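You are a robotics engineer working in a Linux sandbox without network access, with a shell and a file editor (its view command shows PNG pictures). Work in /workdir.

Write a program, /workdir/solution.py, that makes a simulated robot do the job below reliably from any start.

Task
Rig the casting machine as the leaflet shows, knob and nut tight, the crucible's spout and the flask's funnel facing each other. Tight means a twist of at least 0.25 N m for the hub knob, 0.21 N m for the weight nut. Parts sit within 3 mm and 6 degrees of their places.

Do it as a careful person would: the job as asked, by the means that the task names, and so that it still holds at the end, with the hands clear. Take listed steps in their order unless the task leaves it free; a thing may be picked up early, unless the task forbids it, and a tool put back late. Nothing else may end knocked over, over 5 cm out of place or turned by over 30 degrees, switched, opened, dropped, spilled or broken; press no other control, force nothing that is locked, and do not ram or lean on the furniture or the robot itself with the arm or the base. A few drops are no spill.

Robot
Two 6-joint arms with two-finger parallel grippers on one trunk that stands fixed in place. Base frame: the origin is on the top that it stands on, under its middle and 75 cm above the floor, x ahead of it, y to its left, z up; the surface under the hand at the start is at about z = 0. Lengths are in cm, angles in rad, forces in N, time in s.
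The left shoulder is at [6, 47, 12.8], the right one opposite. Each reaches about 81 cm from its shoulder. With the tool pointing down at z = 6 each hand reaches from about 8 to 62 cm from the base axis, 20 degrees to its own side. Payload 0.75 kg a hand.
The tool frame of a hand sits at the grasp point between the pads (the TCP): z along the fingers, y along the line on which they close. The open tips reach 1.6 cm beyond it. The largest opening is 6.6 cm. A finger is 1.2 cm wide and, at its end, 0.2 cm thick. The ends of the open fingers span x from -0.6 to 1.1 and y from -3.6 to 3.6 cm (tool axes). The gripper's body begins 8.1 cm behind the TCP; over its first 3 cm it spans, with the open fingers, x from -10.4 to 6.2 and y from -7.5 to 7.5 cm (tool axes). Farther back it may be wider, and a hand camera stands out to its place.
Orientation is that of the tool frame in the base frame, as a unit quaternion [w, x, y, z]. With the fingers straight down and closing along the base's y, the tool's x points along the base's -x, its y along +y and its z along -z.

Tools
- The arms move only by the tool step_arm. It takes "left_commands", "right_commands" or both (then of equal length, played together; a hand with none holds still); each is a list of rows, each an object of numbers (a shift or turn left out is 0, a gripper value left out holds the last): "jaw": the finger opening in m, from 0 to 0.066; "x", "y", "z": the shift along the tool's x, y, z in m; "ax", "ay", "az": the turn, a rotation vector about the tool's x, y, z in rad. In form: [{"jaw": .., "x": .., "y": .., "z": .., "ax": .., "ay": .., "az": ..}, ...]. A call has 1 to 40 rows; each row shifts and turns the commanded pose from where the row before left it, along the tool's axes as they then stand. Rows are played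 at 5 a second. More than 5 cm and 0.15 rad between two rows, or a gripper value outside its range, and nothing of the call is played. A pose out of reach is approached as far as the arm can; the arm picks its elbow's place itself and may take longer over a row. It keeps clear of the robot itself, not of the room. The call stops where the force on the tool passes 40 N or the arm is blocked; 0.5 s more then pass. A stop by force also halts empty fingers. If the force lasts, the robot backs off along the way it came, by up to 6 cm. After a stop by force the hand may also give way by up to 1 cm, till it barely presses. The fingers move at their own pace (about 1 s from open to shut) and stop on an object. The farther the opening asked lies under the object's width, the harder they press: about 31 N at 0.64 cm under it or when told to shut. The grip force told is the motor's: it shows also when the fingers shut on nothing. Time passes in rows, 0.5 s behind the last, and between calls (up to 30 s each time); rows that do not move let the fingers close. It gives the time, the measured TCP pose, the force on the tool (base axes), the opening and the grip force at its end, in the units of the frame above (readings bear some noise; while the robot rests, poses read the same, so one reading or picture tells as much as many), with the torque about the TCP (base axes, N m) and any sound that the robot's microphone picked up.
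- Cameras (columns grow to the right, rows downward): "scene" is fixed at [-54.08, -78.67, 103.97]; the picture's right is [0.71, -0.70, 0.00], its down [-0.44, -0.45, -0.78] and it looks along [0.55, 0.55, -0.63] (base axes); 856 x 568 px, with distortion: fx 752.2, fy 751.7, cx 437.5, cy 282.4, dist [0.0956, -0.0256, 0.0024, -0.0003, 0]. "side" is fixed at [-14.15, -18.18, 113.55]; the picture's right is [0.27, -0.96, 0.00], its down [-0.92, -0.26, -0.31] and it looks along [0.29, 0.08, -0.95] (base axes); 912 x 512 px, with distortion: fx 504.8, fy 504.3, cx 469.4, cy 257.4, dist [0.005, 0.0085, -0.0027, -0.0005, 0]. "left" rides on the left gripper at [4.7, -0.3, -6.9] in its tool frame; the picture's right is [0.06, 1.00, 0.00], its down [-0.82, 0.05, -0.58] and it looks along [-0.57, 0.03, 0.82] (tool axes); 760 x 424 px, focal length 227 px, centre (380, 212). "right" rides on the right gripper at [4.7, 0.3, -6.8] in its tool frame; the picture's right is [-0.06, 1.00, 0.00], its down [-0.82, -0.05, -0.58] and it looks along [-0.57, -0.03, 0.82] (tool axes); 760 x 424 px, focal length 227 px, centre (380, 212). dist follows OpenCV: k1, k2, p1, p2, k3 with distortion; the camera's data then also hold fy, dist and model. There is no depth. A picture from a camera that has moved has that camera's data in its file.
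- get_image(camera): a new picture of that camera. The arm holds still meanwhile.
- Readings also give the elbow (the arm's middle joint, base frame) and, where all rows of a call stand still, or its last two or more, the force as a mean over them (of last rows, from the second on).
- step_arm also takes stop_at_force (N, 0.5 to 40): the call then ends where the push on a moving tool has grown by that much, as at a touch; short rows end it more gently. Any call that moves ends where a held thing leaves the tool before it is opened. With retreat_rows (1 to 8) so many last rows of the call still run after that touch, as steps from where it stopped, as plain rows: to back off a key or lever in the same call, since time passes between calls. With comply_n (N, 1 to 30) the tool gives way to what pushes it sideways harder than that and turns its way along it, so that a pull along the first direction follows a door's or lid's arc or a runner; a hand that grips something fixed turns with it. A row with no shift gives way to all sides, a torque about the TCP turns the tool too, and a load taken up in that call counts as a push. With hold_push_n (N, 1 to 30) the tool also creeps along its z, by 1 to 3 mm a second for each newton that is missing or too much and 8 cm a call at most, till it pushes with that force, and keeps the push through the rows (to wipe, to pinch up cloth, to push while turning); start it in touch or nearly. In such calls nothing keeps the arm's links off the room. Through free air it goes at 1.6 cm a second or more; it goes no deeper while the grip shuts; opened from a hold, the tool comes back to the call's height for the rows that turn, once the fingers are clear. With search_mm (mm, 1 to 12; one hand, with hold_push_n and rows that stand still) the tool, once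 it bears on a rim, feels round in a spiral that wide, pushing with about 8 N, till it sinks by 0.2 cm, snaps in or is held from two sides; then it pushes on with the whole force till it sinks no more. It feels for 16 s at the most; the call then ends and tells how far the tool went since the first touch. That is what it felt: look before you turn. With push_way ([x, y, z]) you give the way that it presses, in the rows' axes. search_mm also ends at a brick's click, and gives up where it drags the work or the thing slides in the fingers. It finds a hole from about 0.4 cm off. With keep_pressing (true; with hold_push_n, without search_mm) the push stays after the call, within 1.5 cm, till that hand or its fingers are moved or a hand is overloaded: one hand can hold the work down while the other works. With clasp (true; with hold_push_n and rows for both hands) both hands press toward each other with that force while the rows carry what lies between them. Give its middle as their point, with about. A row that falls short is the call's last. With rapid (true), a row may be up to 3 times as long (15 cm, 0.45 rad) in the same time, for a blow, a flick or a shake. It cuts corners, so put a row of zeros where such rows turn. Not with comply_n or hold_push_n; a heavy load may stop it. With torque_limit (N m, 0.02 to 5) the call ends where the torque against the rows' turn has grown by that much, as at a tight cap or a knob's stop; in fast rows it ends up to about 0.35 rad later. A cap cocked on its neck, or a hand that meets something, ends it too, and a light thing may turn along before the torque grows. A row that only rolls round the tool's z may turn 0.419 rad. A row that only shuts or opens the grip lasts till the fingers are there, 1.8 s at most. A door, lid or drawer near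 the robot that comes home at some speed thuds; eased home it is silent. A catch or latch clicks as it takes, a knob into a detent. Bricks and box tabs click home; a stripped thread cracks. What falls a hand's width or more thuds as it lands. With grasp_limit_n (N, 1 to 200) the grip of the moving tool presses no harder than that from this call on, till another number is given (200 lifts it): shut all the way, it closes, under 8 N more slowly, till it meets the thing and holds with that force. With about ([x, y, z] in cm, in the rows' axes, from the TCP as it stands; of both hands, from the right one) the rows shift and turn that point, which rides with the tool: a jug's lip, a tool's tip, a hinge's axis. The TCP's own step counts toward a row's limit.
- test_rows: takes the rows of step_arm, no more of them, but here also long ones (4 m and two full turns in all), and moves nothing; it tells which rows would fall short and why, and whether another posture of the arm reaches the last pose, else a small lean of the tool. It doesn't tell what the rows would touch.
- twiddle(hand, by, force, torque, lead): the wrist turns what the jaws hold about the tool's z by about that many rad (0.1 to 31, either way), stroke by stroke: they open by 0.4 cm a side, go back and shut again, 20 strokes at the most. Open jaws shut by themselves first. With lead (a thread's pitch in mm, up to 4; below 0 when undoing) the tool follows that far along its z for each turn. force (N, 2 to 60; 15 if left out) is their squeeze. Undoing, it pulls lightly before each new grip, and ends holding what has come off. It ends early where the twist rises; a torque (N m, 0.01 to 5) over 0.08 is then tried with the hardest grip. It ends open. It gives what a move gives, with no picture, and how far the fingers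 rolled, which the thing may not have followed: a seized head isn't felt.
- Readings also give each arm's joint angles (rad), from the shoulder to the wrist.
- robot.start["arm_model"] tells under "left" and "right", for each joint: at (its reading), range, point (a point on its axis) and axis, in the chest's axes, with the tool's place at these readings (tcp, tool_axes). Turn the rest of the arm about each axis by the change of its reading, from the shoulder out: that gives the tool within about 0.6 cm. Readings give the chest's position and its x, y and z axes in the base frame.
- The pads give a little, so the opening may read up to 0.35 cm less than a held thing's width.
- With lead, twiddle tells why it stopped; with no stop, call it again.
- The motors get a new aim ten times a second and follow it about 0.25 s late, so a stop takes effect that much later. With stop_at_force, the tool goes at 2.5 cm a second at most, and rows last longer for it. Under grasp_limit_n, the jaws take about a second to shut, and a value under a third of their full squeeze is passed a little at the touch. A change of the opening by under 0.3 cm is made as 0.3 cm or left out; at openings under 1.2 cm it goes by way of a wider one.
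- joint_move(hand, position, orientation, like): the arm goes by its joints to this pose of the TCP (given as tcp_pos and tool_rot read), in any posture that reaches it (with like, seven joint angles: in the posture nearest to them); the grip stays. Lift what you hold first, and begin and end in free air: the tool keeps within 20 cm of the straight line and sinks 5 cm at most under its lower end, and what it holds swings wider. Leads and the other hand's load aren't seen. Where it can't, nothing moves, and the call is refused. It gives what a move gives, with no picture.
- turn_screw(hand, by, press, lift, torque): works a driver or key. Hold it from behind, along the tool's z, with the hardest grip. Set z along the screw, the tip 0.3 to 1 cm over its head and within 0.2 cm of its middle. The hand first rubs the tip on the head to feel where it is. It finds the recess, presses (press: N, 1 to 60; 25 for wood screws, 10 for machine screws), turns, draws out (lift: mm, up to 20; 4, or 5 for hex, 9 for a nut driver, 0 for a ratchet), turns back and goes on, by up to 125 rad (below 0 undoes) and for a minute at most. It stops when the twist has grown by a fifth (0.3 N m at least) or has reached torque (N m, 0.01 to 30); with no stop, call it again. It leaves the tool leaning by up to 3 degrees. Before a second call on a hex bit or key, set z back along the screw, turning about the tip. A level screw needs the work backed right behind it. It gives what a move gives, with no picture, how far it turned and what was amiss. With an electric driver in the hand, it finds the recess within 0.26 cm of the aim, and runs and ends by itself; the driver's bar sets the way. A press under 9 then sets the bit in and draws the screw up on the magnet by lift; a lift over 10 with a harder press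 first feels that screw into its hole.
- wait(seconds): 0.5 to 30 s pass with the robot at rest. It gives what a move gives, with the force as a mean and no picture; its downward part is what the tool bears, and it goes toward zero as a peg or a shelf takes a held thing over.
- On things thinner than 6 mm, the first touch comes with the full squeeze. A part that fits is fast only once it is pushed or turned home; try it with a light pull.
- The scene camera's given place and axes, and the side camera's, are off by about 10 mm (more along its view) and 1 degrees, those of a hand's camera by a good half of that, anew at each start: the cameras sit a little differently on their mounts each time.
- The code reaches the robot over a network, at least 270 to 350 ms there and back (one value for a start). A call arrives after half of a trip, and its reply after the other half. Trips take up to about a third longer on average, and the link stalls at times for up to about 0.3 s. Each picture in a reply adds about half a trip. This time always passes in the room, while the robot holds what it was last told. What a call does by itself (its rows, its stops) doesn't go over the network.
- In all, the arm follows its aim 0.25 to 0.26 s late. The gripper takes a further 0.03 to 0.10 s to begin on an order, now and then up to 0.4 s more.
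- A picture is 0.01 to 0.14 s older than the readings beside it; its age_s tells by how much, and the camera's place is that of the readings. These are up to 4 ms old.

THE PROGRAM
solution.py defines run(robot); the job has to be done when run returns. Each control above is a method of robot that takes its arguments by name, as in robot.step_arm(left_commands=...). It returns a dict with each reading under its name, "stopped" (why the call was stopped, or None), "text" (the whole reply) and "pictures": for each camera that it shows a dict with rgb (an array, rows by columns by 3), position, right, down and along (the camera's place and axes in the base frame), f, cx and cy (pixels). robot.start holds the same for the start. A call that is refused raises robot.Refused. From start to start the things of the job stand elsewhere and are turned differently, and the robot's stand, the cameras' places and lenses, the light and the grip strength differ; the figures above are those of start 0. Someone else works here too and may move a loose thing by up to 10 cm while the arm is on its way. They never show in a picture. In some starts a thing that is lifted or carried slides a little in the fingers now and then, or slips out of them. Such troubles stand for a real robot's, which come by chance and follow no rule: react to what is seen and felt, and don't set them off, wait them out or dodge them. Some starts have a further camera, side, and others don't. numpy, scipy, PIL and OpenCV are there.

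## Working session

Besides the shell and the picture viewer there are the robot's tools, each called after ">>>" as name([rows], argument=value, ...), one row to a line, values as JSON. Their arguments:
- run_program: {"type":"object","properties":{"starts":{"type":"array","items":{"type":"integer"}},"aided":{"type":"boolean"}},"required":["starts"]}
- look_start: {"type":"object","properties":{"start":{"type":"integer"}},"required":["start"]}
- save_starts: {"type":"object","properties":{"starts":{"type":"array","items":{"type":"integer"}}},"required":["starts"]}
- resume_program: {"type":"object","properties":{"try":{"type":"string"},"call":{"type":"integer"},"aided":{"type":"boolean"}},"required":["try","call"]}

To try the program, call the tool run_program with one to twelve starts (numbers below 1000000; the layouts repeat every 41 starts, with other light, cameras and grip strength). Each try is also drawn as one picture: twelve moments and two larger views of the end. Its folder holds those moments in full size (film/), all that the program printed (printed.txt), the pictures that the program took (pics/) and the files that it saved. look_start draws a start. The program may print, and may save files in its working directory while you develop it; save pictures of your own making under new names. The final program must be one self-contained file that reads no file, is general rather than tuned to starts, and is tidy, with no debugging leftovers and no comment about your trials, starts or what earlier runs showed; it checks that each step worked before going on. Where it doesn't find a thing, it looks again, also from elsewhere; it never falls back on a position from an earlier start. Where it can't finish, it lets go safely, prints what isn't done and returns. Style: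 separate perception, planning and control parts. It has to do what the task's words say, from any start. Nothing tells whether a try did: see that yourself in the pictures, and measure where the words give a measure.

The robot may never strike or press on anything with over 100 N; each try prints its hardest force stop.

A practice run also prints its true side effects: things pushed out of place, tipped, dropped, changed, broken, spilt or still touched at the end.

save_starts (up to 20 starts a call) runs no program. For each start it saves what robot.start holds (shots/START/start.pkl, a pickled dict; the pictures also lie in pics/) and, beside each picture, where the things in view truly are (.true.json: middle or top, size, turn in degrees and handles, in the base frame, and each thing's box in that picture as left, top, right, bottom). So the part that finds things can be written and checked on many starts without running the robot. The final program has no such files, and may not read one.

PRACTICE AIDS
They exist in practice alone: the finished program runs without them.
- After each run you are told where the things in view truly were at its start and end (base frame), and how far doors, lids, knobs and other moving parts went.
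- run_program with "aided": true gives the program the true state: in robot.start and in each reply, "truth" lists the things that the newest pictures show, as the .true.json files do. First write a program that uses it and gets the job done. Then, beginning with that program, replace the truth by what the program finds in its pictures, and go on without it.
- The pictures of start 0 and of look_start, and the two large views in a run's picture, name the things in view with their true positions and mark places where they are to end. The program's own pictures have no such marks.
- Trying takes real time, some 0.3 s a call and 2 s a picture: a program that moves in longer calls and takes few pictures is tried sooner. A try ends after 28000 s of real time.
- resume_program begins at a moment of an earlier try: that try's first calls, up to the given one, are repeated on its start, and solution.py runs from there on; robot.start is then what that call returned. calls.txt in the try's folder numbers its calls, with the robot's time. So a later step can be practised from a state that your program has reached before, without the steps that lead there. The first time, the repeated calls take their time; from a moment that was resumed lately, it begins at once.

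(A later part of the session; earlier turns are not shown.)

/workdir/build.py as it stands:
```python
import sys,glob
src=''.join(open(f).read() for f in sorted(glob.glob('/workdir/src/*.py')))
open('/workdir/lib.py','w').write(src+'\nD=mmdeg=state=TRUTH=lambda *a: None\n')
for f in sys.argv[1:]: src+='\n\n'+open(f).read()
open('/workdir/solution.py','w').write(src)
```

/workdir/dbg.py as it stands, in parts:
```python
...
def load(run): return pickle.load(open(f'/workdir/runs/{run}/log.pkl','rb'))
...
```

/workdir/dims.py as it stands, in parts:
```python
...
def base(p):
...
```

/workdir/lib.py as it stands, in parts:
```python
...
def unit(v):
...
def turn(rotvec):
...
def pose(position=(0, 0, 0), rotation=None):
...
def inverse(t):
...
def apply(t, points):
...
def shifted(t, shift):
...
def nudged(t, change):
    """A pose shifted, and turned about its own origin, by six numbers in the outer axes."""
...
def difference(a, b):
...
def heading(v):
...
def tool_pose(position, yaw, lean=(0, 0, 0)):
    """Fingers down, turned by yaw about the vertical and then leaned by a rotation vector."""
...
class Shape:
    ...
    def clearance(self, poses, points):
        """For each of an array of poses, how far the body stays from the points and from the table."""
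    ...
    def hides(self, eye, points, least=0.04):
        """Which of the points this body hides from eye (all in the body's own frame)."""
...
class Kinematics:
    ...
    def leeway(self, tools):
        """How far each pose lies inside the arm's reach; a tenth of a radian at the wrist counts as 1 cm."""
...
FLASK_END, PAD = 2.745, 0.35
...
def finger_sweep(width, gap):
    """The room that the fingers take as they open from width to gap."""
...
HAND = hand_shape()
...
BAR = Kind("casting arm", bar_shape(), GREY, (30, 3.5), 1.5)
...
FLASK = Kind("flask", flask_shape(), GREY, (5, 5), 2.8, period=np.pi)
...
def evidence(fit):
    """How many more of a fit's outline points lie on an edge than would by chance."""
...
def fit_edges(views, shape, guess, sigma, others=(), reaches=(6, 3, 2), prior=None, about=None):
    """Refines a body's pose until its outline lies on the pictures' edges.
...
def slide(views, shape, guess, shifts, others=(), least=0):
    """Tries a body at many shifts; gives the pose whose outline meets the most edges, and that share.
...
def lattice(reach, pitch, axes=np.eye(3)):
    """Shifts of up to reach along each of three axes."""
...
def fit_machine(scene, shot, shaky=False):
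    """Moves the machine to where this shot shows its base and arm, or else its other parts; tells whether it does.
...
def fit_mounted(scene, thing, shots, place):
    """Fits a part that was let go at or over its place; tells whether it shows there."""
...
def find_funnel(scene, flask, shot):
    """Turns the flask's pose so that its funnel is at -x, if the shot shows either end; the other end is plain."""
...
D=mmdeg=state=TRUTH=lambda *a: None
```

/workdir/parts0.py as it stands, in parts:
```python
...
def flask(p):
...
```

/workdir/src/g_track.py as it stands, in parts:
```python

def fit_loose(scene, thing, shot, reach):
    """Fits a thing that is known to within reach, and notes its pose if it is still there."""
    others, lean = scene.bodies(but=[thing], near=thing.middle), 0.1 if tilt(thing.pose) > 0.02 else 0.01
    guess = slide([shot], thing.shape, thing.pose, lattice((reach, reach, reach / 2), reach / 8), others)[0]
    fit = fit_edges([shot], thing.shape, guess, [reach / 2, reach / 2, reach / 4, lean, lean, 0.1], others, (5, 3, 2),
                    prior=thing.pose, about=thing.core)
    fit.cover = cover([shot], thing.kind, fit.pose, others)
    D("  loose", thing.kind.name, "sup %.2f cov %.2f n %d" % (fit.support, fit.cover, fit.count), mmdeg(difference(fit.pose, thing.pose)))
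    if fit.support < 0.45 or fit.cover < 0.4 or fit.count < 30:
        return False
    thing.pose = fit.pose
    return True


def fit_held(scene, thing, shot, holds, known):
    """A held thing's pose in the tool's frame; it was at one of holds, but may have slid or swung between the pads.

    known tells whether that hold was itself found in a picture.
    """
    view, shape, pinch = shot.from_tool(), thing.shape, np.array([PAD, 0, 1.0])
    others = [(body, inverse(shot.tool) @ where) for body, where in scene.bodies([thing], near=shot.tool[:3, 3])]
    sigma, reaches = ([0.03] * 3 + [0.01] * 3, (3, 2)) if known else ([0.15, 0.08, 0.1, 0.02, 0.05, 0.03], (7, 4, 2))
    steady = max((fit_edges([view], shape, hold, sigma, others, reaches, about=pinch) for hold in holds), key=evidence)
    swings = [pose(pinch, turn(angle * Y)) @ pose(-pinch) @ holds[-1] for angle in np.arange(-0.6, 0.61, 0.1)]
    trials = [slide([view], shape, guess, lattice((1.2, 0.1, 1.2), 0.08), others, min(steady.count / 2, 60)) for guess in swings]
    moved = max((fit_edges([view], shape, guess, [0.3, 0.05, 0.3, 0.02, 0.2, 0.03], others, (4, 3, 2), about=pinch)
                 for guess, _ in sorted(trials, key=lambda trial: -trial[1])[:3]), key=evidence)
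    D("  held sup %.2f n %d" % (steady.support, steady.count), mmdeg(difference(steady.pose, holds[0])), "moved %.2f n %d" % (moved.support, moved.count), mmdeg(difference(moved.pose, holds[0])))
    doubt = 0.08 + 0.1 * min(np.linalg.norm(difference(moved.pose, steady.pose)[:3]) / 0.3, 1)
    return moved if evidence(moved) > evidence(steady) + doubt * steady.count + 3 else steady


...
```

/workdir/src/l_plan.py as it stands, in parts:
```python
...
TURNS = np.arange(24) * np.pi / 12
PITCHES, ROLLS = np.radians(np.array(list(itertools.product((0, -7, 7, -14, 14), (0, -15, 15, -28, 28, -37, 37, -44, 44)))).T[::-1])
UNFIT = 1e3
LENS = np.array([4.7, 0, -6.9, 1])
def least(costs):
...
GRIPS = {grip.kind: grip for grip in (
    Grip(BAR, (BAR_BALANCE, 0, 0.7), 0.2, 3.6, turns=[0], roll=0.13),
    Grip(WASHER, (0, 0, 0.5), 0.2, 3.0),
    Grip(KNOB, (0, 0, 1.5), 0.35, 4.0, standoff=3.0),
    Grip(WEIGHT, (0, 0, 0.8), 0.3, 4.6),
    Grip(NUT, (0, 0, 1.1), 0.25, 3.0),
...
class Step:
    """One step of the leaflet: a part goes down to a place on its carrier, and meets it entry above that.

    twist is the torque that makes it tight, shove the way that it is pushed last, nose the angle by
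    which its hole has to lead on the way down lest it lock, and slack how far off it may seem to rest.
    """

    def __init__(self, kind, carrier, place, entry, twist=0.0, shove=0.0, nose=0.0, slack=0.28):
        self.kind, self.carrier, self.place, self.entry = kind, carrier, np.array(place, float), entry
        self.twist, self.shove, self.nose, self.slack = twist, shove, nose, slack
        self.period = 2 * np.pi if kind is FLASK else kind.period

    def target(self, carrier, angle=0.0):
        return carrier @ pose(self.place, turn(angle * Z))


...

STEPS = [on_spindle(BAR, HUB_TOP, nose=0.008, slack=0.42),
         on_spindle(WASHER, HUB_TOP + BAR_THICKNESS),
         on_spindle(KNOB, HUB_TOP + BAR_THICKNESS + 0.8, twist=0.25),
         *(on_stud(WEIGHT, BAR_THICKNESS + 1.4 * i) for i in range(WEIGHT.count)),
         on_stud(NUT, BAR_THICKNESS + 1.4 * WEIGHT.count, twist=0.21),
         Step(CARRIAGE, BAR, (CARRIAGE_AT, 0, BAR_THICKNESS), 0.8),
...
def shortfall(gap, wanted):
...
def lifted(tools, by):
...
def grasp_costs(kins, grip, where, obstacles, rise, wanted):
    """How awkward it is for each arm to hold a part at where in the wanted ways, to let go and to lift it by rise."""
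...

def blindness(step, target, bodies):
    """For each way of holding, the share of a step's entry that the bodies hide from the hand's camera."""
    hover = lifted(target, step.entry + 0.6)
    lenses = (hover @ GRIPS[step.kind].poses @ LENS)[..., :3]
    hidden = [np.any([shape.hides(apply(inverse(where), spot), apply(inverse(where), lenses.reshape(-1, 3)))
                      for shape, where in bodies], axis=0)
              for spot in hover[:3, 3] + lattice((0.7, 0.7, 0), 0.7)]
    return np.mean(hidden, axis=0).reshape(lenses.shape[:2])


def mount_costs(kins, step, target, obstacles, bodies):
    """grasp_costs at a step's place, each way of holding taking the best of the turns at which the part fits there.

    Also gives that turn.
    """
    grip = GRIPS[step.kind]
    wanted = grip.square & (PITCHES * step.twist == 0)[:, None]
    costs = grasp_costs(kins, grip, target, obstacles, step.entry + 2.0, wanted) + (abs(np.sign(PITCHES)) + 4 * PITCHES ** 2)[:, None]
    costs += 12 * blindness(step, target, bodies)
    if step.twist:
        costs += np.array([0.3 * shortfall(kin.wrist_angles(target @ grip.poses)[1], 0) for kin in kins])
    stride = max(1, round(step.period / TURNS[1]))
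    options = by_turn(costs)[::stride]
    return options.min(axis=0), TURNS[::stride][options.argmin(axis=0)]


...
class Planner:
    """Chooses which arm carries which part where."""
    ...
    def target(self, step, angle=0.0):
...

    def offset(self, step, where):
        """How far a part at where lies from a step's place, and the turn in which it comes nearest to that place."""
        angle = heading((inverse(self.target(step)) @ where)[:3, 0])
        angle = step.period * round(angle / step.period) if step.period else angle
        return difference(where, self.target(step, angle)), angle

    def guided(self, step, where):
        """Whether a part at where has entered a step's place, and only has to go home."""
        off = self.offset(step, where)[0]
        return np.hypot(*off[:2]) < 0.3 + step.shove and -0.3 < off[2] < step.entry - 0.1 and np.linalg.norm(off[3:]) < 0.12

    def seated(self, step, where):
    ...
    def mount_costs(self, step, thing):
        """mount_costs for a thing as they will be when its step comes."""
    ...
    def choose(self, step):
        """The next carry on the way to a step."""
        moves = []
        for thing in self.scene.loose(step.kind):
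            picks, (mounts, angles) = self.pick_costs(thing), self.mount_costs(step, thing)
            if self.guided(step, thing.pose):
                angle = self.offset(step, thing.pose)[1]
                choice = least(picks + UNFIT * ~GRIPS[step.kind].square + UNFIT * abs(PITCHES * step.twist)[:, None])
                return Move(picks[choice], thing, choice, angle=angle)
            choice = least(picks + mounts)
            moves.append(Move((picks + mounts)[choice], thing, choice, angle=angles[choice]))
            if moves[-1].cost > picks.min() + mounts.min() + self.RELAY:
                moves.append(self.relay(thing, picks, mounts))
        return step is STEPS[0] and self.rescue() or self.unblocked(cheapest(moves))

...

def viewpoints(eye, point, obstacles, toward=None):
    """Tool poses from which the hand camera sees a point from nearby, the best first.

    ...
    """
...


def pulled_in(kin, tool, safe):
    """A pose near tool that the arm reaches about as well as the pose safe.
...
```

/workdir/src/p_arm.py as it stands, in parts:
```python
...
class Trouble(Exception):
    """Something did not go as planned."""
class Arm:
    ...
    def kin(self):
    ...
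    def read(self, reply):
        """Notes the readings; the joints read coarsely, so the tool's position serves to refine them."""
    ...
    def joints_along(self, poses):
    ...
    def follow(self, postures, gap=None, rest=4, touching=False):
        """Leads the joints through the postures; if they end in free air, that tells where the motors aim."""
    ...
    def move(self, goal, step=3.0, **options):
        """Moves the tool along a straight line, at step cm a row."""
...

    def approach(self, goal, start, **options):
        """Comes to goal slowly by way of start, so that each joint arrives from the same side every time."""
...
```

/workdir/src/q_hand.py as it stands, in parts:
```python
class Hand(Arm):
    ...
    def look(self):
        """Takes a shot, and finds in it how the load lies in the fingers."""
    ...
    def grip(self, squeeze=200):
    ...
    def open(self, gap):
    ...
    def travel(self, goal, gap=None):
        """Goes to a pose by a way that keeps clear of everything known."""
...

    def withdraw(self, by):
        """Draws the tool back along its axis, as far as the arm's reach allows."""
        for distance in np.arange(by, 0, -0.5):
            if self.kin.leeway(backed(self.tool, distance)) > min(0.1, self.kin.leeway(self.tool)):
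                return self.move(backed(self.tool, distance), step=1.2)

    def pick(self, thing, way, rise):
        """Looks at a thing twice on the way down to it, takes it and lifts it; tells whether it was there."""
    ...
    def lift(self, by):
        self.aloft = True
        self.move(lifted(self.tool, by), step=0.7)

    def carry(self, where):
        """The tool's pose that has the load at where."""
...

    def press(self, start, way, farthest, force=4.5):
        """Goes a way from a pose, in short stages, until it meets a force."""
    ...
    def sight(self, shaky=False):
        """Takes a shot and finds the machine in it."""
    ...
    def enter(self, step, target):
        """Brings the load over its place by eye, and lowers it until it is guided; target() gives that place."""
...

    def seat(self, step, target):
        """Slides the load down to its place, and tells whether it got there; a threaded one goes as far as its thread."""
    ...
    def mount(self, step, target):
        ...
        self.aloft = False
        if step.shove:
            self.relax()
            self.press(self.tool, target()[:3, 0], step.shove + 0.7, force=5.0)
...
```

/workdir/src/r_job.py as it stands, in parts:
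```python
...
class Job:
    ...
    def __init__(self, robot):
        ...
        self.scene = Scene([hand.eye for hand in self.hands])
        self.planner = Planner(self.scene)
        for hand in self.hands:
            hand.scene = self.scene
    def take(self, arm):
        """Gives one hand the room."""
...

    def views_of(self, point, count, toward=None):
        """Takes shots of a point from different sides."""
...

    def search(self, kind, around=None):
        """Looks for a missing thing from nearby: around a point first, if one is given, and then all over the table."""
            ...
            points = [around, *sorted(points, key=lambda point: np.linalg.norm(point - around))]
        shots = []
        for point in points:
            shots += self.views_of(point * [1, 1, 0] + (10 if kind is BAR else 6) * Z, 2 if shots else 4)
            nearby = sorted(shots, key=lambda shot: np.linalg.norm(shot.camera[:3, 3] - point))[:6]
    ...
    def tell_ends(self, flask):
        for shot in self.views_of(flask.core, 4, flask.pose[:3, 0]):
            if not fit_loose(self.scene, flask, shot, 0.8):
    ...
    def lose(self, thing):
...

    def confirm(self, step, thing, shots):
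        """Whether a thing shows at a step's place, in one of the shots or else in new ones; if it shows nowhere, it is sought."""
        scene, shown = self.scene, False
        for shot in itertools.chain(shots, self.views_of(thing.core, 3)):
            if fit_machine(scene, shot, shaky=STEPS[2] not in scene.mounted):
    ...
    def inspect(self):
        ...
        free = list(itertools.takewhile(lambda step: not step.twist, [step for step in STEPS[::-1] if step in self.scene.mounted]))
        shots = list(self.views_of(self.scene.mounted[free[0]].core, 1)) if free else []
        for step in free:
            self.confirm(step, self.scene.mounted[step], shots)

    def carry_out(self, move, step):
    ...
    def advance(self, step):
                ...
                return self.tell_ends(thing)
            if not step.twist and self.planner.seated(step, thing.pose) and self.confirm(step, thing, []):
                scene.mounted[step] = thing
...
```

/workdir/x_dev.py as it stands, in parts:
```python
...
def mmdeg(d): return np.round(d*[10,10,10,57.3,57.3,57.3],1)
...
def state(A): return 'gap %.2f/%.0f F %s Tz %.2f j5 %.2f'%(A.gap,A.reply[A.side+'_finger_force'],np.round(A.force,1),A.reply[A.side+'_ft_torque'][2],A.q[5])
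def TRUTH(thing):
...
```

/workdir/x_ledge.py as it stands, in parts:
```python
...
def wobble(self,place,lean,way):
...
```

```bash
cd /workdir && grep -H -E "loose (casting arm sup 0.[0-6]|hub knob sup 0.[0-4]|weight nut sup 0.[0-5]|washer sup 0.[0-6])" runs/02[5-9]_*/log.txt | cut -c1-170; grep -H -E "mounted (casting arm|washer|carriage|cradle)" runs/026_*/log.txt | cut -c1-260 | sed -E 's/ +/ /g' | head -30
```

```text
runs/026_start1/log.txt:[249]   loose hub knob sup 0.03 cov 0.00 n 333 [-2.1 -1.2  0.2  0.   0.  -0. ]
runs/026_start3/log.txt:[762]   loose washer sup 0.24 cov 0.45 n 99 [-6.4 -3.4 -0.2  0.  -0.  -0. ]
runs/026_start3/log.txt:[782]   loose washer sup 0.09 cov 0.03 n 96 [-6.4  4.6 -0.3 -0.   0.   0. ]
runs/026_start3/log.txt:[879]   loose hub knob sup 0.39 cov 0.90 n 336 [-0.4 -0.4  0.   0.7 -1.1  0.4]
runs/026_start3/log.txt:[915]   loose hub knob sup 0.04 cov 0.00 n 336 [ 3.6  2.1 -0.4  0.  -0.1  0. ]
runs/026_start4/log.txt:[724]   loose weight nut sup 0.49 cov 0.99 n 132 [ 0.8  0.2  1.  -0.  -0.   0. ]
runs/026_start4/log.txt:[726]   loose weight nut sup 0.46 cov 0.99 n 162 [-0.6  0.5  0.9  0.1 -0.6 -0.6]
runs/029_start10/log.txt:[39]   loose casting arm sup 0.55 cov 0.89 n 341 [-6.4  6.9 -0.5 -0.   0.7 -0.2]
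runs/029_start10/log.txt:[41]   loose casting arm sup 0.57 cov 0.89 n 347 [ 0.2 -0.4  0.4  0.7 -0.4 -0.1]
runs/029_start10/log.txt:[248]   loose casting arm sup 0.52 cov 0.95 n 401 [1.2 0.  0.  0.3 0.1 0.3]
runs/029_start10/log.txt:[250]   loose casting arm sup 0.51 cov 0.97 n 408 [-0.1 -0.  -0.2  0.  -0.2 -0. ]
runs/029_start10/log.txt:[432]   loose casting arm sup 0.52 cov 0.88 n 346 [ 4.   3.1 -9.5 -0.4 -0.3 -0.2]
runs/029_start10/log.txt:[434]   loose casting arm sup 0.49 cov 0.88 n 346 [-2.4  0.5  4.2  0.3  0.3 -0. ]
runs/026_start0/log.txt:[88] mounted casting arm cov 0.99 [('0.87', 350, array([0.1, 0.1, 1.2, 2.3, 0.1, 0.3])), ('0.87', 349, array([0.1, 0.1, 1.2, 2.3, 0.1, 0.3])), ('0.87', 350, array([0.1, 0.1, 1.2, 2.3, 0.1, 0.3]))]
runs/026_start0/log.txt:[139] mounted washer cov 1.00 [('0.58', 96, array([ 0.3, -0.8, 0.5, 1.5, 0.4, -0. ])), ('0.57', 97, array([ 0.4, -0.7, 0.7, 1.6, 0.2, -0. ])), ('0.56', 100, array([ 0.5, -0.8, 1.2, 0.4, -0.4, -0. ]))]
runs/026_start0/log.txt:[645] mounted carriage cov 1.00 [('0.69', 445, array([ 0.4, 0.4, -0. , -1.3, -0.2, -0.1])), ('0.69', 445, array([ 0.4, 0.4, -0. , -1.3, -0.2, -0.1])), ('0.69', 445, array([ 0.4, 0.4, -0. , -1.3, -0.3, -0.1]))]
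runs/026_start0/log.txt:[706] mounted cradle cov 1.00 [('0.74', 362, array([ 0.2, 0.6, -0.8, -0.5, 0.1, -0.1])), ('0.74', 362, array([ 0.2, 0.6, -0.8, -0.5, 0.1, -0.1])), ('0.74', 362, array([ 0.2, 0.6, -0.8, -0.5, 0.1, -0.1]))]
runs/026_start0/log.txt:[849] mounted cradle cov 0.73 [('0.84', 120, array([ 0.5, 0.6, -0.1, 1. , -0.2, 0.5])), ('0.84', 120, array([ 0.4, 0.7, 0.1, 0.9, -0.2, 0.4])), ('0.74', 148, array([-1.1, 1.4, 4.5, -0.4, 3.9, -0.5]))]
runs/026_start0/log.txt:[849] mounted carriage cov 0.55 [('0.52', 187, array([ 1. , 0.9, 0.2, 1.3, -3.7, -0.1])), ('0.52', 187, array([ 1.1, 0.7, 0.3, 0.3, -3.9, -0.4])), ('0.50', 187, array([ 1.4, 0.8, -1.4, 0.8, -3.4, -0.2]))]
runs/026_start1/log.txt:[139] mounted casting arm cov 0.97 [('0.54', 390, array([ 0. , -0.1, 0.6, 1.3, 0.1, 0.4])), ('0.54', 393, array([ 0. , -0.1, 0.7, 1.3, 0.1, 0.4])), ('0.54', 394, array([ 0. , -0. , 0.1, 1.1, 0.4, 0.3]))]
runs/026_start1/log.txt:[226] mounted washer cov 0.97 [('0.65', 96, array([ 0.8, 0.1, -1.4, 0.6, 0.6, -0. ])), ('0.65', 96, array([ 0.9, 0. , -1.7, 0.4, 0.1, -0. ])), ('0.66', 94, array([ 0.9, -0. , -1.8, 0.1, 0. , 0. ]))]
runs/026_start10/log.txt:[88] mounted casting arm cov 0.99 [('0.87', 358, array([-0.3, 0.3, 2.1, 4. , -0.4, -0. ])), ('0.87', 356, array([-0.3, 0.3, 2.1, 4. , -0.4, -0. ])), ('0.88', 357, array([-0.3, 0.3, 2.2, 4. , -0.4, -0. ]))]
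runs/026_start10/log.txt:[166] mounted washer cov 0.96 [('0.59', 98, array([ 0.5, -0.1, 1.4, 3.4, -2.5, -0. ])), ('0.60', 98, array([ 0.6, -0.1, 1.4, 3.2, -2.8, 0. ])), ('0.62', 100, array([-0.2, -2.2, 5.7, -0.2, 0.1, -0. ]))]
runs/026_start10/log.txt:[687] mounted carriage cov 0.99 [('0.74', 456, array([-0.3, 0. , 0. , -1. , -0.4, 0.1])), ('0.74', 457, array([-0.3, 0. , 0.1, -1. , -0.4, 0.1])), ('0.73', 440, array([-0.3, 0. , 0. , -1. , -0.4, 0.1]))]
runs/026_start10/log.txt:[740] mounted cradle cov 0.98 [('0.80', 251, array([-0.4, -0.1, -0. , -0.1, 0.4, -0.2])), ('0.80', 251, array([-0.4, -0.1, -0. , -0. , 0.4, -0.2])), ('0.80', 253, array([-0.4, -0.1, -0.1, -0.1, 0.4, -0.2]))]
runs/026_start10/log.txt:[886] mounted cradle cov 0.30 [('0.76', 80, array([ 0. , 0. , 0.1, 2.7, 0.1, -0.2])), ('0.74', 87, array([ 0. , 0. , 0.3, 2.2, 0.2, -0.2])), ('0.73', 56, array([-0.1, -0.8, -1.2, 1.5, 0.4, -0.5]))]
runs/026_start10/log.txt:[886] mounted carriage cov 0.35 [('0.89', 80, array([ 0.4, 0.4, -0.3, -2.7, 1.1, 0.1])), ('0.87', 85, array([ 0.5, 0.3, 0.1, -3.6, -0.4, 0.1])), ('0.87', 92, array([ 0.5, 0.3, -1.7, -2.7, 0.9, 0.2]))]
runs/026_start11/log.txt:[115] mounted casting arm cov 0.97 [('0.76', 360, array([0.2, 0.1, 3.1, 3.8, 0.4, 0.5])), ('0.76', 361, array([0.2, 0.1, 3.1, 3.8, 0.4, 0.5])), ('0.76', 361, array([0.2, 0.1, 3.1, 3.8, 0.3, 0.5]))]
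runs/026_start11/log.txt:[194] mounted washer cov 1.00 [('0.68', 103, array([ 0.1, -0.9, -1.2, 1.5, 0.4, 0. ])), ('0.68', 102, array([ 0.2, -1.1, -1.3, -0.6, -0.4, 0. ])), ('0.68', 103, array([ 0.1, -0.9, -1.1, 1.4, 0.5, 0. ]))]
runs/026_start11/log.txt:[726] mounted carriage cov 0.99 [('0.78', 432, array([ 0.3, 0.3, 0.2, -2. , -0.5, 0.1])), ('0.78', 432, array([ 0.3, 0.3, 0.2, -2. , -0.5, 0.1])), ('0.78', 432, array([ 0.3, 0.3, 0.2, -1.9, -0.4, 0.1]))]
runs/026_start11/log.txt:[769] mounted cradle cov 0.97 [('0.77', 251, array([ 0.3, 0.3, -0. , -0. , 0.3, 0.3])), ('0.78', 252, array([ 0.3, 0.4, -0.1, -0.3, 0.3, 0.3])), ('0.76', 258, array([ 0.3, 0.4, -0.1, -0.5, 0.4, 0.3]))]
runs/026_start11/log.txt:[956] mounted cradle cov 0.20 [('0.82', 61, array([-0.3, -0.5, -0.2, -0.4, 0.1, -0.6])), ('0.72', 72, array([-0. , -0.3, 0.5, -0.4, 0. , 0.4])), ('0.86', 47, array([-0.3, -0.9, -1. , -0.8, 0.2, -0.7]))]
runs/026_start11/log.txt:[958] mounted cradle cov 0.79 [('0.89', 83, array([-0.3, -0.2, -0.3, -0. , 0. , -0.6])), ('0.88', 83, array([-0.3, -0.2, -0.1, -0. , 0.1, -0.5])), ('0.92', 79, array([-2.7, 1.5, -2.4, -0.8, 1.1, -0.6]))]
runs/026_start11/log.txt:[958] mounted carriage cov 0.23 [('0.82', 81, array([ 0.2, 0.4, -0.2, -1.3, -0. , -0. ])), ('0.81', 68, array([ 0.3, 0.3, 0.2, -2.2, -0.5, 0. ])), ('0.82', 81, array([ 0.2, 0.4, -0.5, -1.1, 0.2, -0.1]))]
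runs/026_start11/log.txt:[960] mounted carriage cov 0.40 [('0.71', 116, array([ 0.4, 0.4, 0.3, 0.2, -0.5, 0.1])), ('0.70', 118, array([ 0.4, 0.2, 0.4, -1. , -0.6, 0.2])), ('0.71', 118, array([ 0.3, 0.3, -0.7, -0.4, -0.7, 0.2]))]
runs/026_start2/log.txt:[125] mounted casting arm cov 0.99 [('0.77', 356, array([0.3, 0.4, 1.6, 3.3, 0.2, 0.1])), ('0.78', 356, array([0.3, 0.4, 1.6, 3.3, 0.2, 0.1])), ('0.85', 357, array([0.3, 0.4, 2. , 3.8, 0.1, 0.1]))]
runs/026_start2/log.txt:[187] mounted washer cov 1.00 [('0.62', 112, array([-0.1, -1. , 0.6, -1.5, 2. , 0. ])), ('0.66', 109, array([ 0.1, 0.3, -1.7, 1.2, 1.2, 0. ])), ('0.67', 109, array([ 0. , 0.5, -2.1, 1.6, 1.5, -0. ]))]
runs/026_start2/log.txt:[668] mounted carriage cov 0.99 [('0.73', 452, array([ 0.4, 0.2, -0.1, -1.8, -0.6, 0.3])), ('0.73', 452, array([ 0.3, 0.2, -0.2, -1.8, -0.5, 0.3])), ('0.73', 451, array([ 0.3, 0.2, -0.2, -1.7, -0.6, 0.3]))]
runs/026_start2/log.txt:[708] mounted cradle cov 1.00 [('0.77', 360, array([ 0.4, 0.6, -0.6, -0.6, 0.2, 0.1])), ('0.76', 362, array([ 0.4, 0.6, -0.6, -0.6, 0.2, 0.1])), ('0.77', 355, array([ 0.4, 0.6, -0.6, -0.6, 0.2, 0.1]))]
runs/026_start2/log.txt:[872] mounted cradle cov 0.90 [('0.75', 146, array([ 0.3, 0.5, 0.6, 0.4, -0.1, -0.2])), ('0.74', 147, array([ 0.3, 0.5, 0.5, 0.3, -0.1, -0.2])), ('0.74', 127, array([ 1. , -1.1, -2.1, -0.7, 0.2, -0.5]))]
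runs/026_start2/log.txt:[872] mounted carriage cov 0.67 [('0.57', 180, array([ 0.5, 1.1, 0.7, 2.3, -1.4, 0.8])), ('0.55', 183, array([ 0.6, 0.8, 0.6, -0.2, -2. , 0.3])), ('0.56', 179, array([ 0.6, 1. , 0.3, 2.1, -1.2, 0.8]))]
runs/026_start3/log.txt:[89] mounted casting arm cov 0.99 [('0.81', 349, array([ 0.1, 0.3, 2.1, 4.1, 0.3, -0.1])), ('0.81', 349, array([ 0.1, 0.3, 2.1, 4.1, 0.3, -0.1])), ('0.81', 349, array([ 0.1, 0.2, 2.2, 4.1, 0.3, -0.1]))]
runs/026_start3/log.txt:[853] mounted washer cov 1.00 [('0.38', 109, array([ 0.5, -0.3, 2. , -0.8, -0.8, 0. ])), ('0.41', 111, array([ 0.6, 0.3, 3.3, -1.6, -1.2, -0. ])), ('0.45', 103, array([ 0.3, -0.6, 0.9, 2.1, 0.4, -0. ]))]
```

```bash
cd /workdir && cat > /tmp/sub.py <<'E'
def sub(f,a,b):
    p='/workdir/src/'+f; s=open(p).read()
    assert s.count(a)==1,(f,s.count(a),a[:70])
    open(p,'w').write(s.replace(a,b))
def between(f,a,z,b):
    p='/workdir/src/'+f; s=open(p).read()
    assert s.count(a)==1,(f,s.count(a),a[:70])
    i=s.index(a); j=s.index(z,i) if z else len(s)
    open(p,'w').write(s[:i]+b+s[j:])
E
cp /tmp/sub.py sub.py
cat > /tmp/e.py <<'E'
from sub import *
sub('g_track.py','''def fit_loose(scene, thing, shot, reach):''','''def slid_along(view, shape, fit, others):
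    """A fit of a long thing, or a clearly better one that has it lie elsewhere along its own length."""
    guess = slide([view], shape, fit.pose, lattice((11, 0.3, 0.3), 0.15, fit.pose[:3, :3]), others)[0]
    other = fit_edges([view], shape, guess, [0.3] * 3 + [0.05] * 3, others, (5, 3, 2))
    return other if other.support > fit.support + 0.08 and evidence(other) > evidence(fit) else fit


def fit_loose(scene, thing, shot, reach):''')
sub('g_track.py','''    if fit.support < 0.45 or fit.cover < 0.4 or fit.count < 30:
        return False
''','''    if fit.support < 0.45 or fit.cover < 0.4 or fit.count < 30:
        return False
    if thing.kind is BAR and slid_along(shot, thing.shape, fit, others) is not fit:
        return False
''')
sub('g_track.py','''    return moved if evidence(moved) > evidence(steady) + doubt * steady.count + 3 else steady
''','''    fit = moved if evidence(moved) > evidence(steady) + doubt * steady.count + 3 else steady
    return slid_along(view, shape, fit, others) if thing.kind is BAR and fit.support < 0.7 else fit
''')
between('p_arm.py','    def approach(self','    def approach(self','''    def retreat(self, way, by, step):
        """Moves the tool a way by a distance, or as far as the arm's reach allows."""
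        for distance in np.arange(by, 0, -0.5):
            goal = shifted(self.tool, distance * way)
            if self.kin.leeway(goal) > min(0, self.kin.leeway(self.tool)):
                return self.move(goal, step)

''')
between('q_hand.py','    def withdraw(self','    def pick(self','''    def withdraw(self, by):
        self.retreat(-self.tool[:3, 2], by, 1.2)

''')
sub('q_hand.py','''        self.move(lifted(self.tool, by), step=0.7)
''','''        self.retreat(Z, by, 0.7)
''')
sub('q_hand.py','farthest, force=4.5)','farthest, force=3.5)')
between('q_hand.py','    def seat(self','        if step.shove:\n','''    def wobble(self, place, lean, way):
        """Rocks the load round its axis while bearing down on it ever more, until it sinks."""
        free, depth = self.force[2], 0.0
        for phases in np.split(np.arange(1, 97) * np.pi / 12, 12):
            depths = depth + np.linspace(0, 0.08, 9)[1:] * (self.force[2] - free < 4.5)
            poses = [self.carry(nudged(place, np.r_[0, 0, -down, lean * min(phase, 1) * np.array([np.cos(phase), way * np.sin(phase)]), 0]))
                     for phase, down in zip(phases, depths)]
            self.follow(self.joints_along(poses), rest=1, touching=True)
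            depth = depths[-1]
            D("  wobble %.2f" % depth, mmdeg(difference(self.tool @ self.hold, place)), state(self))
            if place[2, 3] - (self.tool @ self.hold)[2, 3] > 0.25:
                return

    def seat(self, step, target):
        """Slides the load down to its place, rocking it where it sticks; a threaded one goes as far as its thread."""
        def upright():
            place = target() @ pose(-step.shove * X, turn(-step.nose * Y))
            return pose([*place[:2, 3], self.load.pose[2, 3]], place[:3, :3])

        if np.linalg.norm(difference(self.load.pose, upright())[3:]) > 0.05:
            self.move(self.carry(upright()), touching=True)
        for attempt in range(5):
            if attempt:
                self.wobble(upright(), step.rock * (0.9 + 0.1 * attempt), (-1) ** attempt)
                self.sight()
            self.press(self.carry(upright()), -Z, self.load.pose[2, 3] - target()[2, 3] + 0.7)
            self.sight()
            D("lowered", mmdeg(difference(self.load.pose, target())), state(self))
            if self.load.pose[2, 3] - target()[2, 3] < (step.entry - 0.25 if step.twist else 0.25):
                return
        raise Trouble("the %s sticks on its way down" % step.kind.name)

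    def mount(self, step, target):
        """Brings the load to its place, or on down if it has entered already, and lets go of it there."""
        if self.aloft:
            over = self.carry(lifted(target() @ pose(-3 * step.shove * X), step.entry + 2.0))
            self.travel(pulled_in(self.kin, lifted(over, 1.0), over))
        self.sight()
        for _ in range(5):
            if not self.aloft or self.enter(step, target):
                break
            self.lift(target()[2, 3] + step.entry + 1.5 - self.load.pose[2, 3])
            self.sight()
        else:
            raise Trouble("the %s does not go onto its place" % step.kind.name)
        self.aloft = False
        self.seat(step, target)
''')
between('l_plan.py','    twist is the torque','        self.period = 2','''    twist is the torque that makes it tight, shove the way that it is pushed last, nose the angle by
    which its hole has to lead on the way down lest it lock, rock the angle by which it is rocked where
    it sticks, and slack how far off it may seem to rest.
    """

    def __init__(self, kind, carrier, place, entry, twist=0.0, shove=0.0, nose=0.0, rock=0.06, slack=0.28):
        self.kind, self.carrier, self.place, self.entry = kind, carrier, np.array(place, float), entry
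        self.twist, self.shove, self.nose, self.rock, self.slack = twist, shove, nose, rock, slack
''')
sub('l_plan.py','nose=0.008, slack','nose=0.008, rock=0.036, slack')
sub('l_plan.py','''        return np.hypot(*off[:2]) < 0.3 + step.shove and -0.3 < off[2] < step.entry - 0.1 and np.linalg.norm(off[3:]) < 0.12
''','''        return (np.hypot(*off[:2]) < 0.3 + step.shove and -0.3 < off[2] < step.entry - 0.1
                and np.hypot(*off[3:5]) < 0.15 and abs(off[5]) < (0.6 if step.kind is BAR else 0.12))
''')
sub('l_plan.py','''                choice = least(picks + UNFIT * ~GRIPS[step.kind].square + UNFIT * abs(PITCHES * step.twist)[:, None])
''','''                choice = least(picks + (mounts if step.kind is BAR else UNFIT * ~step.ways))
''')
sub('l_plan.py','''        self.period = 2 * np.pi if kind is FLASK else kind.period
''','''        self.period = 2 * np.pi if kind is FLASK else kind.period
        self.ways = GRIPS[kind].square & (PITCHES * twist == 0)[:, None]
''')
sub('l_plan.py','''    wanted = grip.square & (PITCHES * step.twist == 0)[:, None]
    costs = grasp_costs(kins, grip, target, obstacles, step.entry + 2.0, wanted)''','''    costs = grasp_costs(kins, grip, target, obstacles, step.entry + 2.0, step.ways)''')
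between('l_plan.py','def viewpoints(','def pulled_in(','''def viewpoints(eye, point, obstacles, bodies, toward=None):
    """Tool poses from which the hand camera sees a point from nearby and past the bodies, the best first.

    With toward they see either end of a flask that lies that way, at a slant.
    """
    ahead = (7, 10) if toward is not None else (-1, 4)
    tools = np.array([tool_pose(point + turn(yaw * Z) @ [-by, side, up], yaw) for yaw in TURNS for by in ahead
                      for side in (-8, 0, 8) for up in (7, 11, 16)])
    tools = tools[eye.kin.leeway(tools) > 0.5]
    if not len(tools):
        return []
    room = np.min([shape.clearance(tools, obstacles) for shape in (HAND, finger_sweep(0.0, 7.0))], axis=0)
    cameras = (tools @ eye.mount)[:, :3, 3]
    seen = np.einsum("ni,nij->nj", unit(point - cameras), tools[:, :3, :3])
    behind = (np.arctan2(-seen[:, 0], seen[:, 2]) > 0.4) & (abs(seen[:, 1]) > 0.1)
    costs = 0.1 * np.linalg.norm(cameras - point, axis=1)
    if toward is None:
        costs += 2 * hidden_from(cameras, [point], bodies)
    else:
        slant = unit(cameras - point) @ toward
        ends = [hidden_from(cameras, point + way * FLASK_END * toward + [-1.2 * Z, Z], bodies) for way in (1, -1)]
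        costs += 8 * shortfall(abs(slant), 0.65) + 3 * np.where(slant > 0, *ends)
    return [tools[i] for i in np.argsort(costs) if room[i] > 2.5 and not behind[i]]


''')
between('l_plan.py','def blindness(','def mount_costs(','''def hidden_from(cameras, spots, bodies):
    """For each of the cameras, the share of the spots that the bodies hide from it."""
    return np.mean([np.any([shape.hides(apply(inverse(where), spot), apply(inverse(where), cameras)) for shape, where in bodies], axis=0)
                    for spot in spots], axis=0)


def blindness(step, target, bodies):
    """For each way of holding, the share of a step's entry that the bodies hide from the hand's camera."""
    hover = lifted(target, step.entry + 0.6)
    lenses = (hover @ GRIPS[step.kind].poses @ LENS)[..., :3]
    return hidden_from(lenses.reshape(-1, 3), hover[:3, 3] + lattice((0.7, 0.7, 0), 0.7), bodies).reshape(lenses.shape[:2])


''')
between('r_job.py','    def views_of(','    def search(','''    def views_of(self, point, count, thing=None, toward=None):
        """Takes shots of a point, or of a thing there, from sides that have not been tried lately."""
        obstacles, bodies, taken = self.scene.obstacles(), self.scene.bodies([thing]), []
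        options = [viewpoints(hand.eye, point, obstacles, bodies, toward) for hand in self.hands]
        arm = max((0, 1), key=lambda i: min(len(options[i]), 60) + 5 * (not self.hands[i].parked))
        hand = self.take(arm)
        for tool in options[arm]:
            camera = (tool @ hand.eye.mount)[:3, 3]
            if (len(taken) < count and all(np.linalg.norm(camera - other) > 7 for other in taken)
                    and all(np.linalg.norm(np.r_[camera, point] - other) > 3 for other in self.vantages)):
                taken.append(camera)
                self.vantages.append(np.r_[camera, point])
                hand.travel(tool, hand.OPEN)
                yield hand.look()

''')
sub('r_job.py','''        self.planner = Planner(self.scene)
''','''        self.planner, self.vantages = Planner(self.scene), collections.deque(maxlen=8)
''')
sub('r_job.py','self.views_of(flask.core, 4, flask.pose[:3, 0])','self.views_of(flask.core, 4, flask, flask.pose[:3, 0])')
sub('r_job.py','self.views_of(thing.core, 3)','self.views_of(thing.core, 3, thing)')
sub('r_job.py','''        shots = list(self.views_of(self.scene.mounted[free[0]].core, 1)) if free else []
        for step in free:
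''','''        shots = []
        for step in free:
''')
E
python3 /tmp/e.py 2>&1 || (cd /tmp && PYTHONPATH=/workdir python3 e.py); grep -n "def inspect" -A8 src/r_job.py; cat py
```

```text
108:    def inspect(self):
109-        """Makes sure that the parts which no nut holds down are still at their places."""
110-        free = list(itertools.takewhile(lambda step: not step.twist, [step for step in STEPS[::-1] if step in self.scene.mounted]))
111-        shots = []
112-        for step in free:
113-            self.confirm(step, self.scene.mounted[step], shots)
114-
115-    def carry_out(self, move, step):
116-        hand, thing = self.take(move.arm), move.thing
#!/bin/bash
PYTHONPATH=$PYTHONPATH:/workdir exec python3 "$@"
```

```bash
cd /workdir && cat > /tmp/e.py <<'E'
from sub import *
between('r_job.py','    def confirm(','    def carry_out(','''    def confirm(self, step, thing, shots=()):
        """Whether a thing shows at a step's place, in one of the shots or else in new ones; if it shows nowhere, it is sought."""
        scene, shown = self.scene, False
        toward = thing.pose[:3, 0] if thing.kind is FLASK and step not in scene.mounted else None
        for shot in itertools.chain(shots if toward is None else (), self.views_of(thing.core, 3, thing, toward)):
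            place = self.planner.target(step, self.planner.turn_at(step, thing.pose, thing.kind.period))
            before = scene.base.pose
            if (fit_machine(scene, shot, shaky=STEPS[2] not in scene.mounted)
                    and fit_mounted(scene, thing, [shot], scene.base.pose @ inverse(before) @ place)):
                shown = True
                if toward is not None:
                    find_funnel(scene, thing, shot)
                D("placed", step.kind.name, mmdeg(self.planner.offset(step, thing.pose)), TRUTH(thing))
                if self.planner.seated(step, thing.pose):
                    return True
        scene.mounted.pop(step, None)
        if not shown:
            self.lose(thing)
        return False

    def inspect(self):
        """Makes sure that the uppermost parts are still at their places, unless a thread holds them."""
        for step in self.planner.uppermost():
            if not step.twist:
                self.confirm(step, self.scene.mounted[step])

''')
sub('r_job.py','''            place = self.planner.target(step, self.planner.turn_at(step, thing.pose, thing.kind.period))
            before = scene.base.pose
            if (fit_machine(scene, shot, shaky=STEPS[2] not in scene.mounted)
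                    and fit_mounted(scene, thing, [shot], scene.base.pose @ inverse(before) @ place)):
''','''            if (fit_machine(scene, shot, shaky=STEPS[2] not in scene.mounted)
                    and fit_mounted(scene, thing, [shot], self.planner.place_for(step, thing))):
''')
sub('r_job.py','self.confirm(step, thing, []):','self.confirm(step, thing):')
between('l_plan.py','    def offset(self','    def guided(','''    def turn_at(self, step, where, period):
        """The turn of a part at where against a step's place, to the nearest period."""
        angle = heading((inverse(self.target(step)) @ where)[:3, 0])
        return period * round(angle / period) if period else angle

    def place_for(self, step, thing):
        """A step's place, turned so that it looks the same and comes nearest to how a thing lies."""
        return self.target(step, self.turn_at(step, thing.pose, thing.kind.period))

    def offset(self, step, where):
        """How far a part at where lies from a step's place."""
        return difference(where, self.target(step, self.turn_at(step, where, step.period)))

    def uppermost(self):
        """The steps done on whose parts no other lies."""
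        done = [step for step in STEPS if step in self.scene.mounted]
        return [step for i, step in enumerate(done)
                if all(np.linalg.norm((self.target(step) - self.target(later))[:2, 3]) > 1.5 for later in done[i + 1:])]

''')
s=open('/workdir/src/l_plan.py').read().replace('off = self.offset(step, where)[0]','off = self.offset(step, where)').replace('angle = self.offset(step, thing.pose)[1]','angle = self.turn_at(step, thing.pose, step.period)')
open('/workdir/src/l_plan.py','w').write(s)
E
./py /tmp/e.py; grep -n "offset(" src/*.py; python3 build.py x_dev.py; ./py -c "import lib"; cat offplan.py; cat > /tmp/tl.py <<'E'
import json,glob
for s in range(41):
    fs=glob.glob('/workdir/shots/%d/pics/*.true.json'%s)
    T={}
    for f in fs:
        d=json.load(open(f)); d=d if isinstance(d,list) else d.get('things',d)
        for t in d: T[t['name']]=t
    print(s,[(n,t['tilt'],t['centre']) for n,t in T.items() if t.get('tilt',0)>2 and 'leaflet' not in n])
E
./py /tmp/tl.py | grep -v "\[\]"
```

```text
src/l_plan.py:208:    def offset(self, step, where):
src/l_plan.py:220:        off = self.offset(step, where)
src/l_plan.py:225:        off = self.offset(step, where)
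src/r_job.py:102:                D("placed", step.kind.name, mmdeg(self.planner.offset(step, thing.pose)), TRUTH(thing))
# planner on cached survey scenes: plays the whole plan
from offscene import *
def play(S,s):
    P=Planner(S); out=[]; t0=time.time()
    for st in STEPS:
        for k in range(7):
            m=P.choose(st)
            out.append('%s%s%.0f%s'%(m.thing.kind.name.split()[-1][:4],'>' if m.spot is not None else ' ',min(m.cost,999),'' if m.way[0]==0 else '(%.0f,%.0f)'%(np.degrees(PITCHES[m.way[0]]),np.degrees(ROLLS[m.way[0]]))))
            if m.spot is None or m.cost>200: break
            m.thing.pose=m.spot
        m.thing.pose=P.target(st,m.angle or 0); S.mounted[st]=m.thing
    print(s,' '.join(out),'%.0fs'%(time.time()-t0),flush=True)
if __name__=='__main__':
    for s in map(int,sys.argv[1:]): play(scene_of(s),s)
0 [('hub knob', 44, [28.8, 30.5, 1.5]), ('weight nut', 40, [30.4, 10.9, 1.2])]
1 [('casting arm', 3, [19.5, -11.1, 4.4])]
5 [('counterweight', 19, [22.1, -2.3, 1.7])]
6 [('casting arm', 12, [21.3, 1.3, 4.5]), ('thick washer', 23, [37.2, 14.9, 0.9]), ('weight nut', 53, [19.7, 41.2, 1.3])]
8 [('casting arm', 3, [16.8, -9.6, 4.6])]
9 [('casting arm', 5, [28.5, -1.3, 4.5])]
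10 [('plaster flask', 125, [27.0, 7.4, 2.5]), ('hub knob', 5, [21.7, 27.2, 1.2])]
11 [('plaster flask', 61, [27.7, 1.5, 2.5]), ('weight nut', 15, [37.8, 39.2, 1.0])]
12 [('casting arm', 19, [28.3, 4.2, 4.1])]
14 [('casting arm', 4, [20.2, -11.7, 4.8])]
15 [('weight nut', 90, [34.3, 9.2, 1.4])]
16 [('casting arm', 13, [47.2, 9.6, 4.0]), ('counterweight', 21, [23.9, 18.3, 1.5])]
17 [('casting arm', 6, [23.6, 8.6, 4.7])]
19 [('casting arm', 4, [16.4, 11.3, 4.7])]
20 [('casting arm', 13, [15.0, -4.3, 4.7])]
21 [('weight nut', 36, [32.4, 13.1, 1.2])]
22 [('plaster flask', 152, [44.9, 10.1, 2.5])]
23 [('casting arm', 6, [29.0, -3.5, 4.7])]
24 [('casting arm', 15, [17.5, -1.6, 4.7])]
25 [('plaster flask', 94, [47.4, 10.4, 2.5])]
27 [('plaster flask', 177, [49.5, -9.1, 2.5])]
32 [('casting arm', 3, [28.2, 2.6, 4.5])]
34 [('casting arm', 24, [16.3, -1.6, 4.1]), ('weight nut', 10, [23.5, 9.0, 0.9])]
35 [('casting arm', 20, [17.2, -3.3, 4.1])]
37 [('plaster flask', 113, [44.9, 1.2, 2.5])]
```

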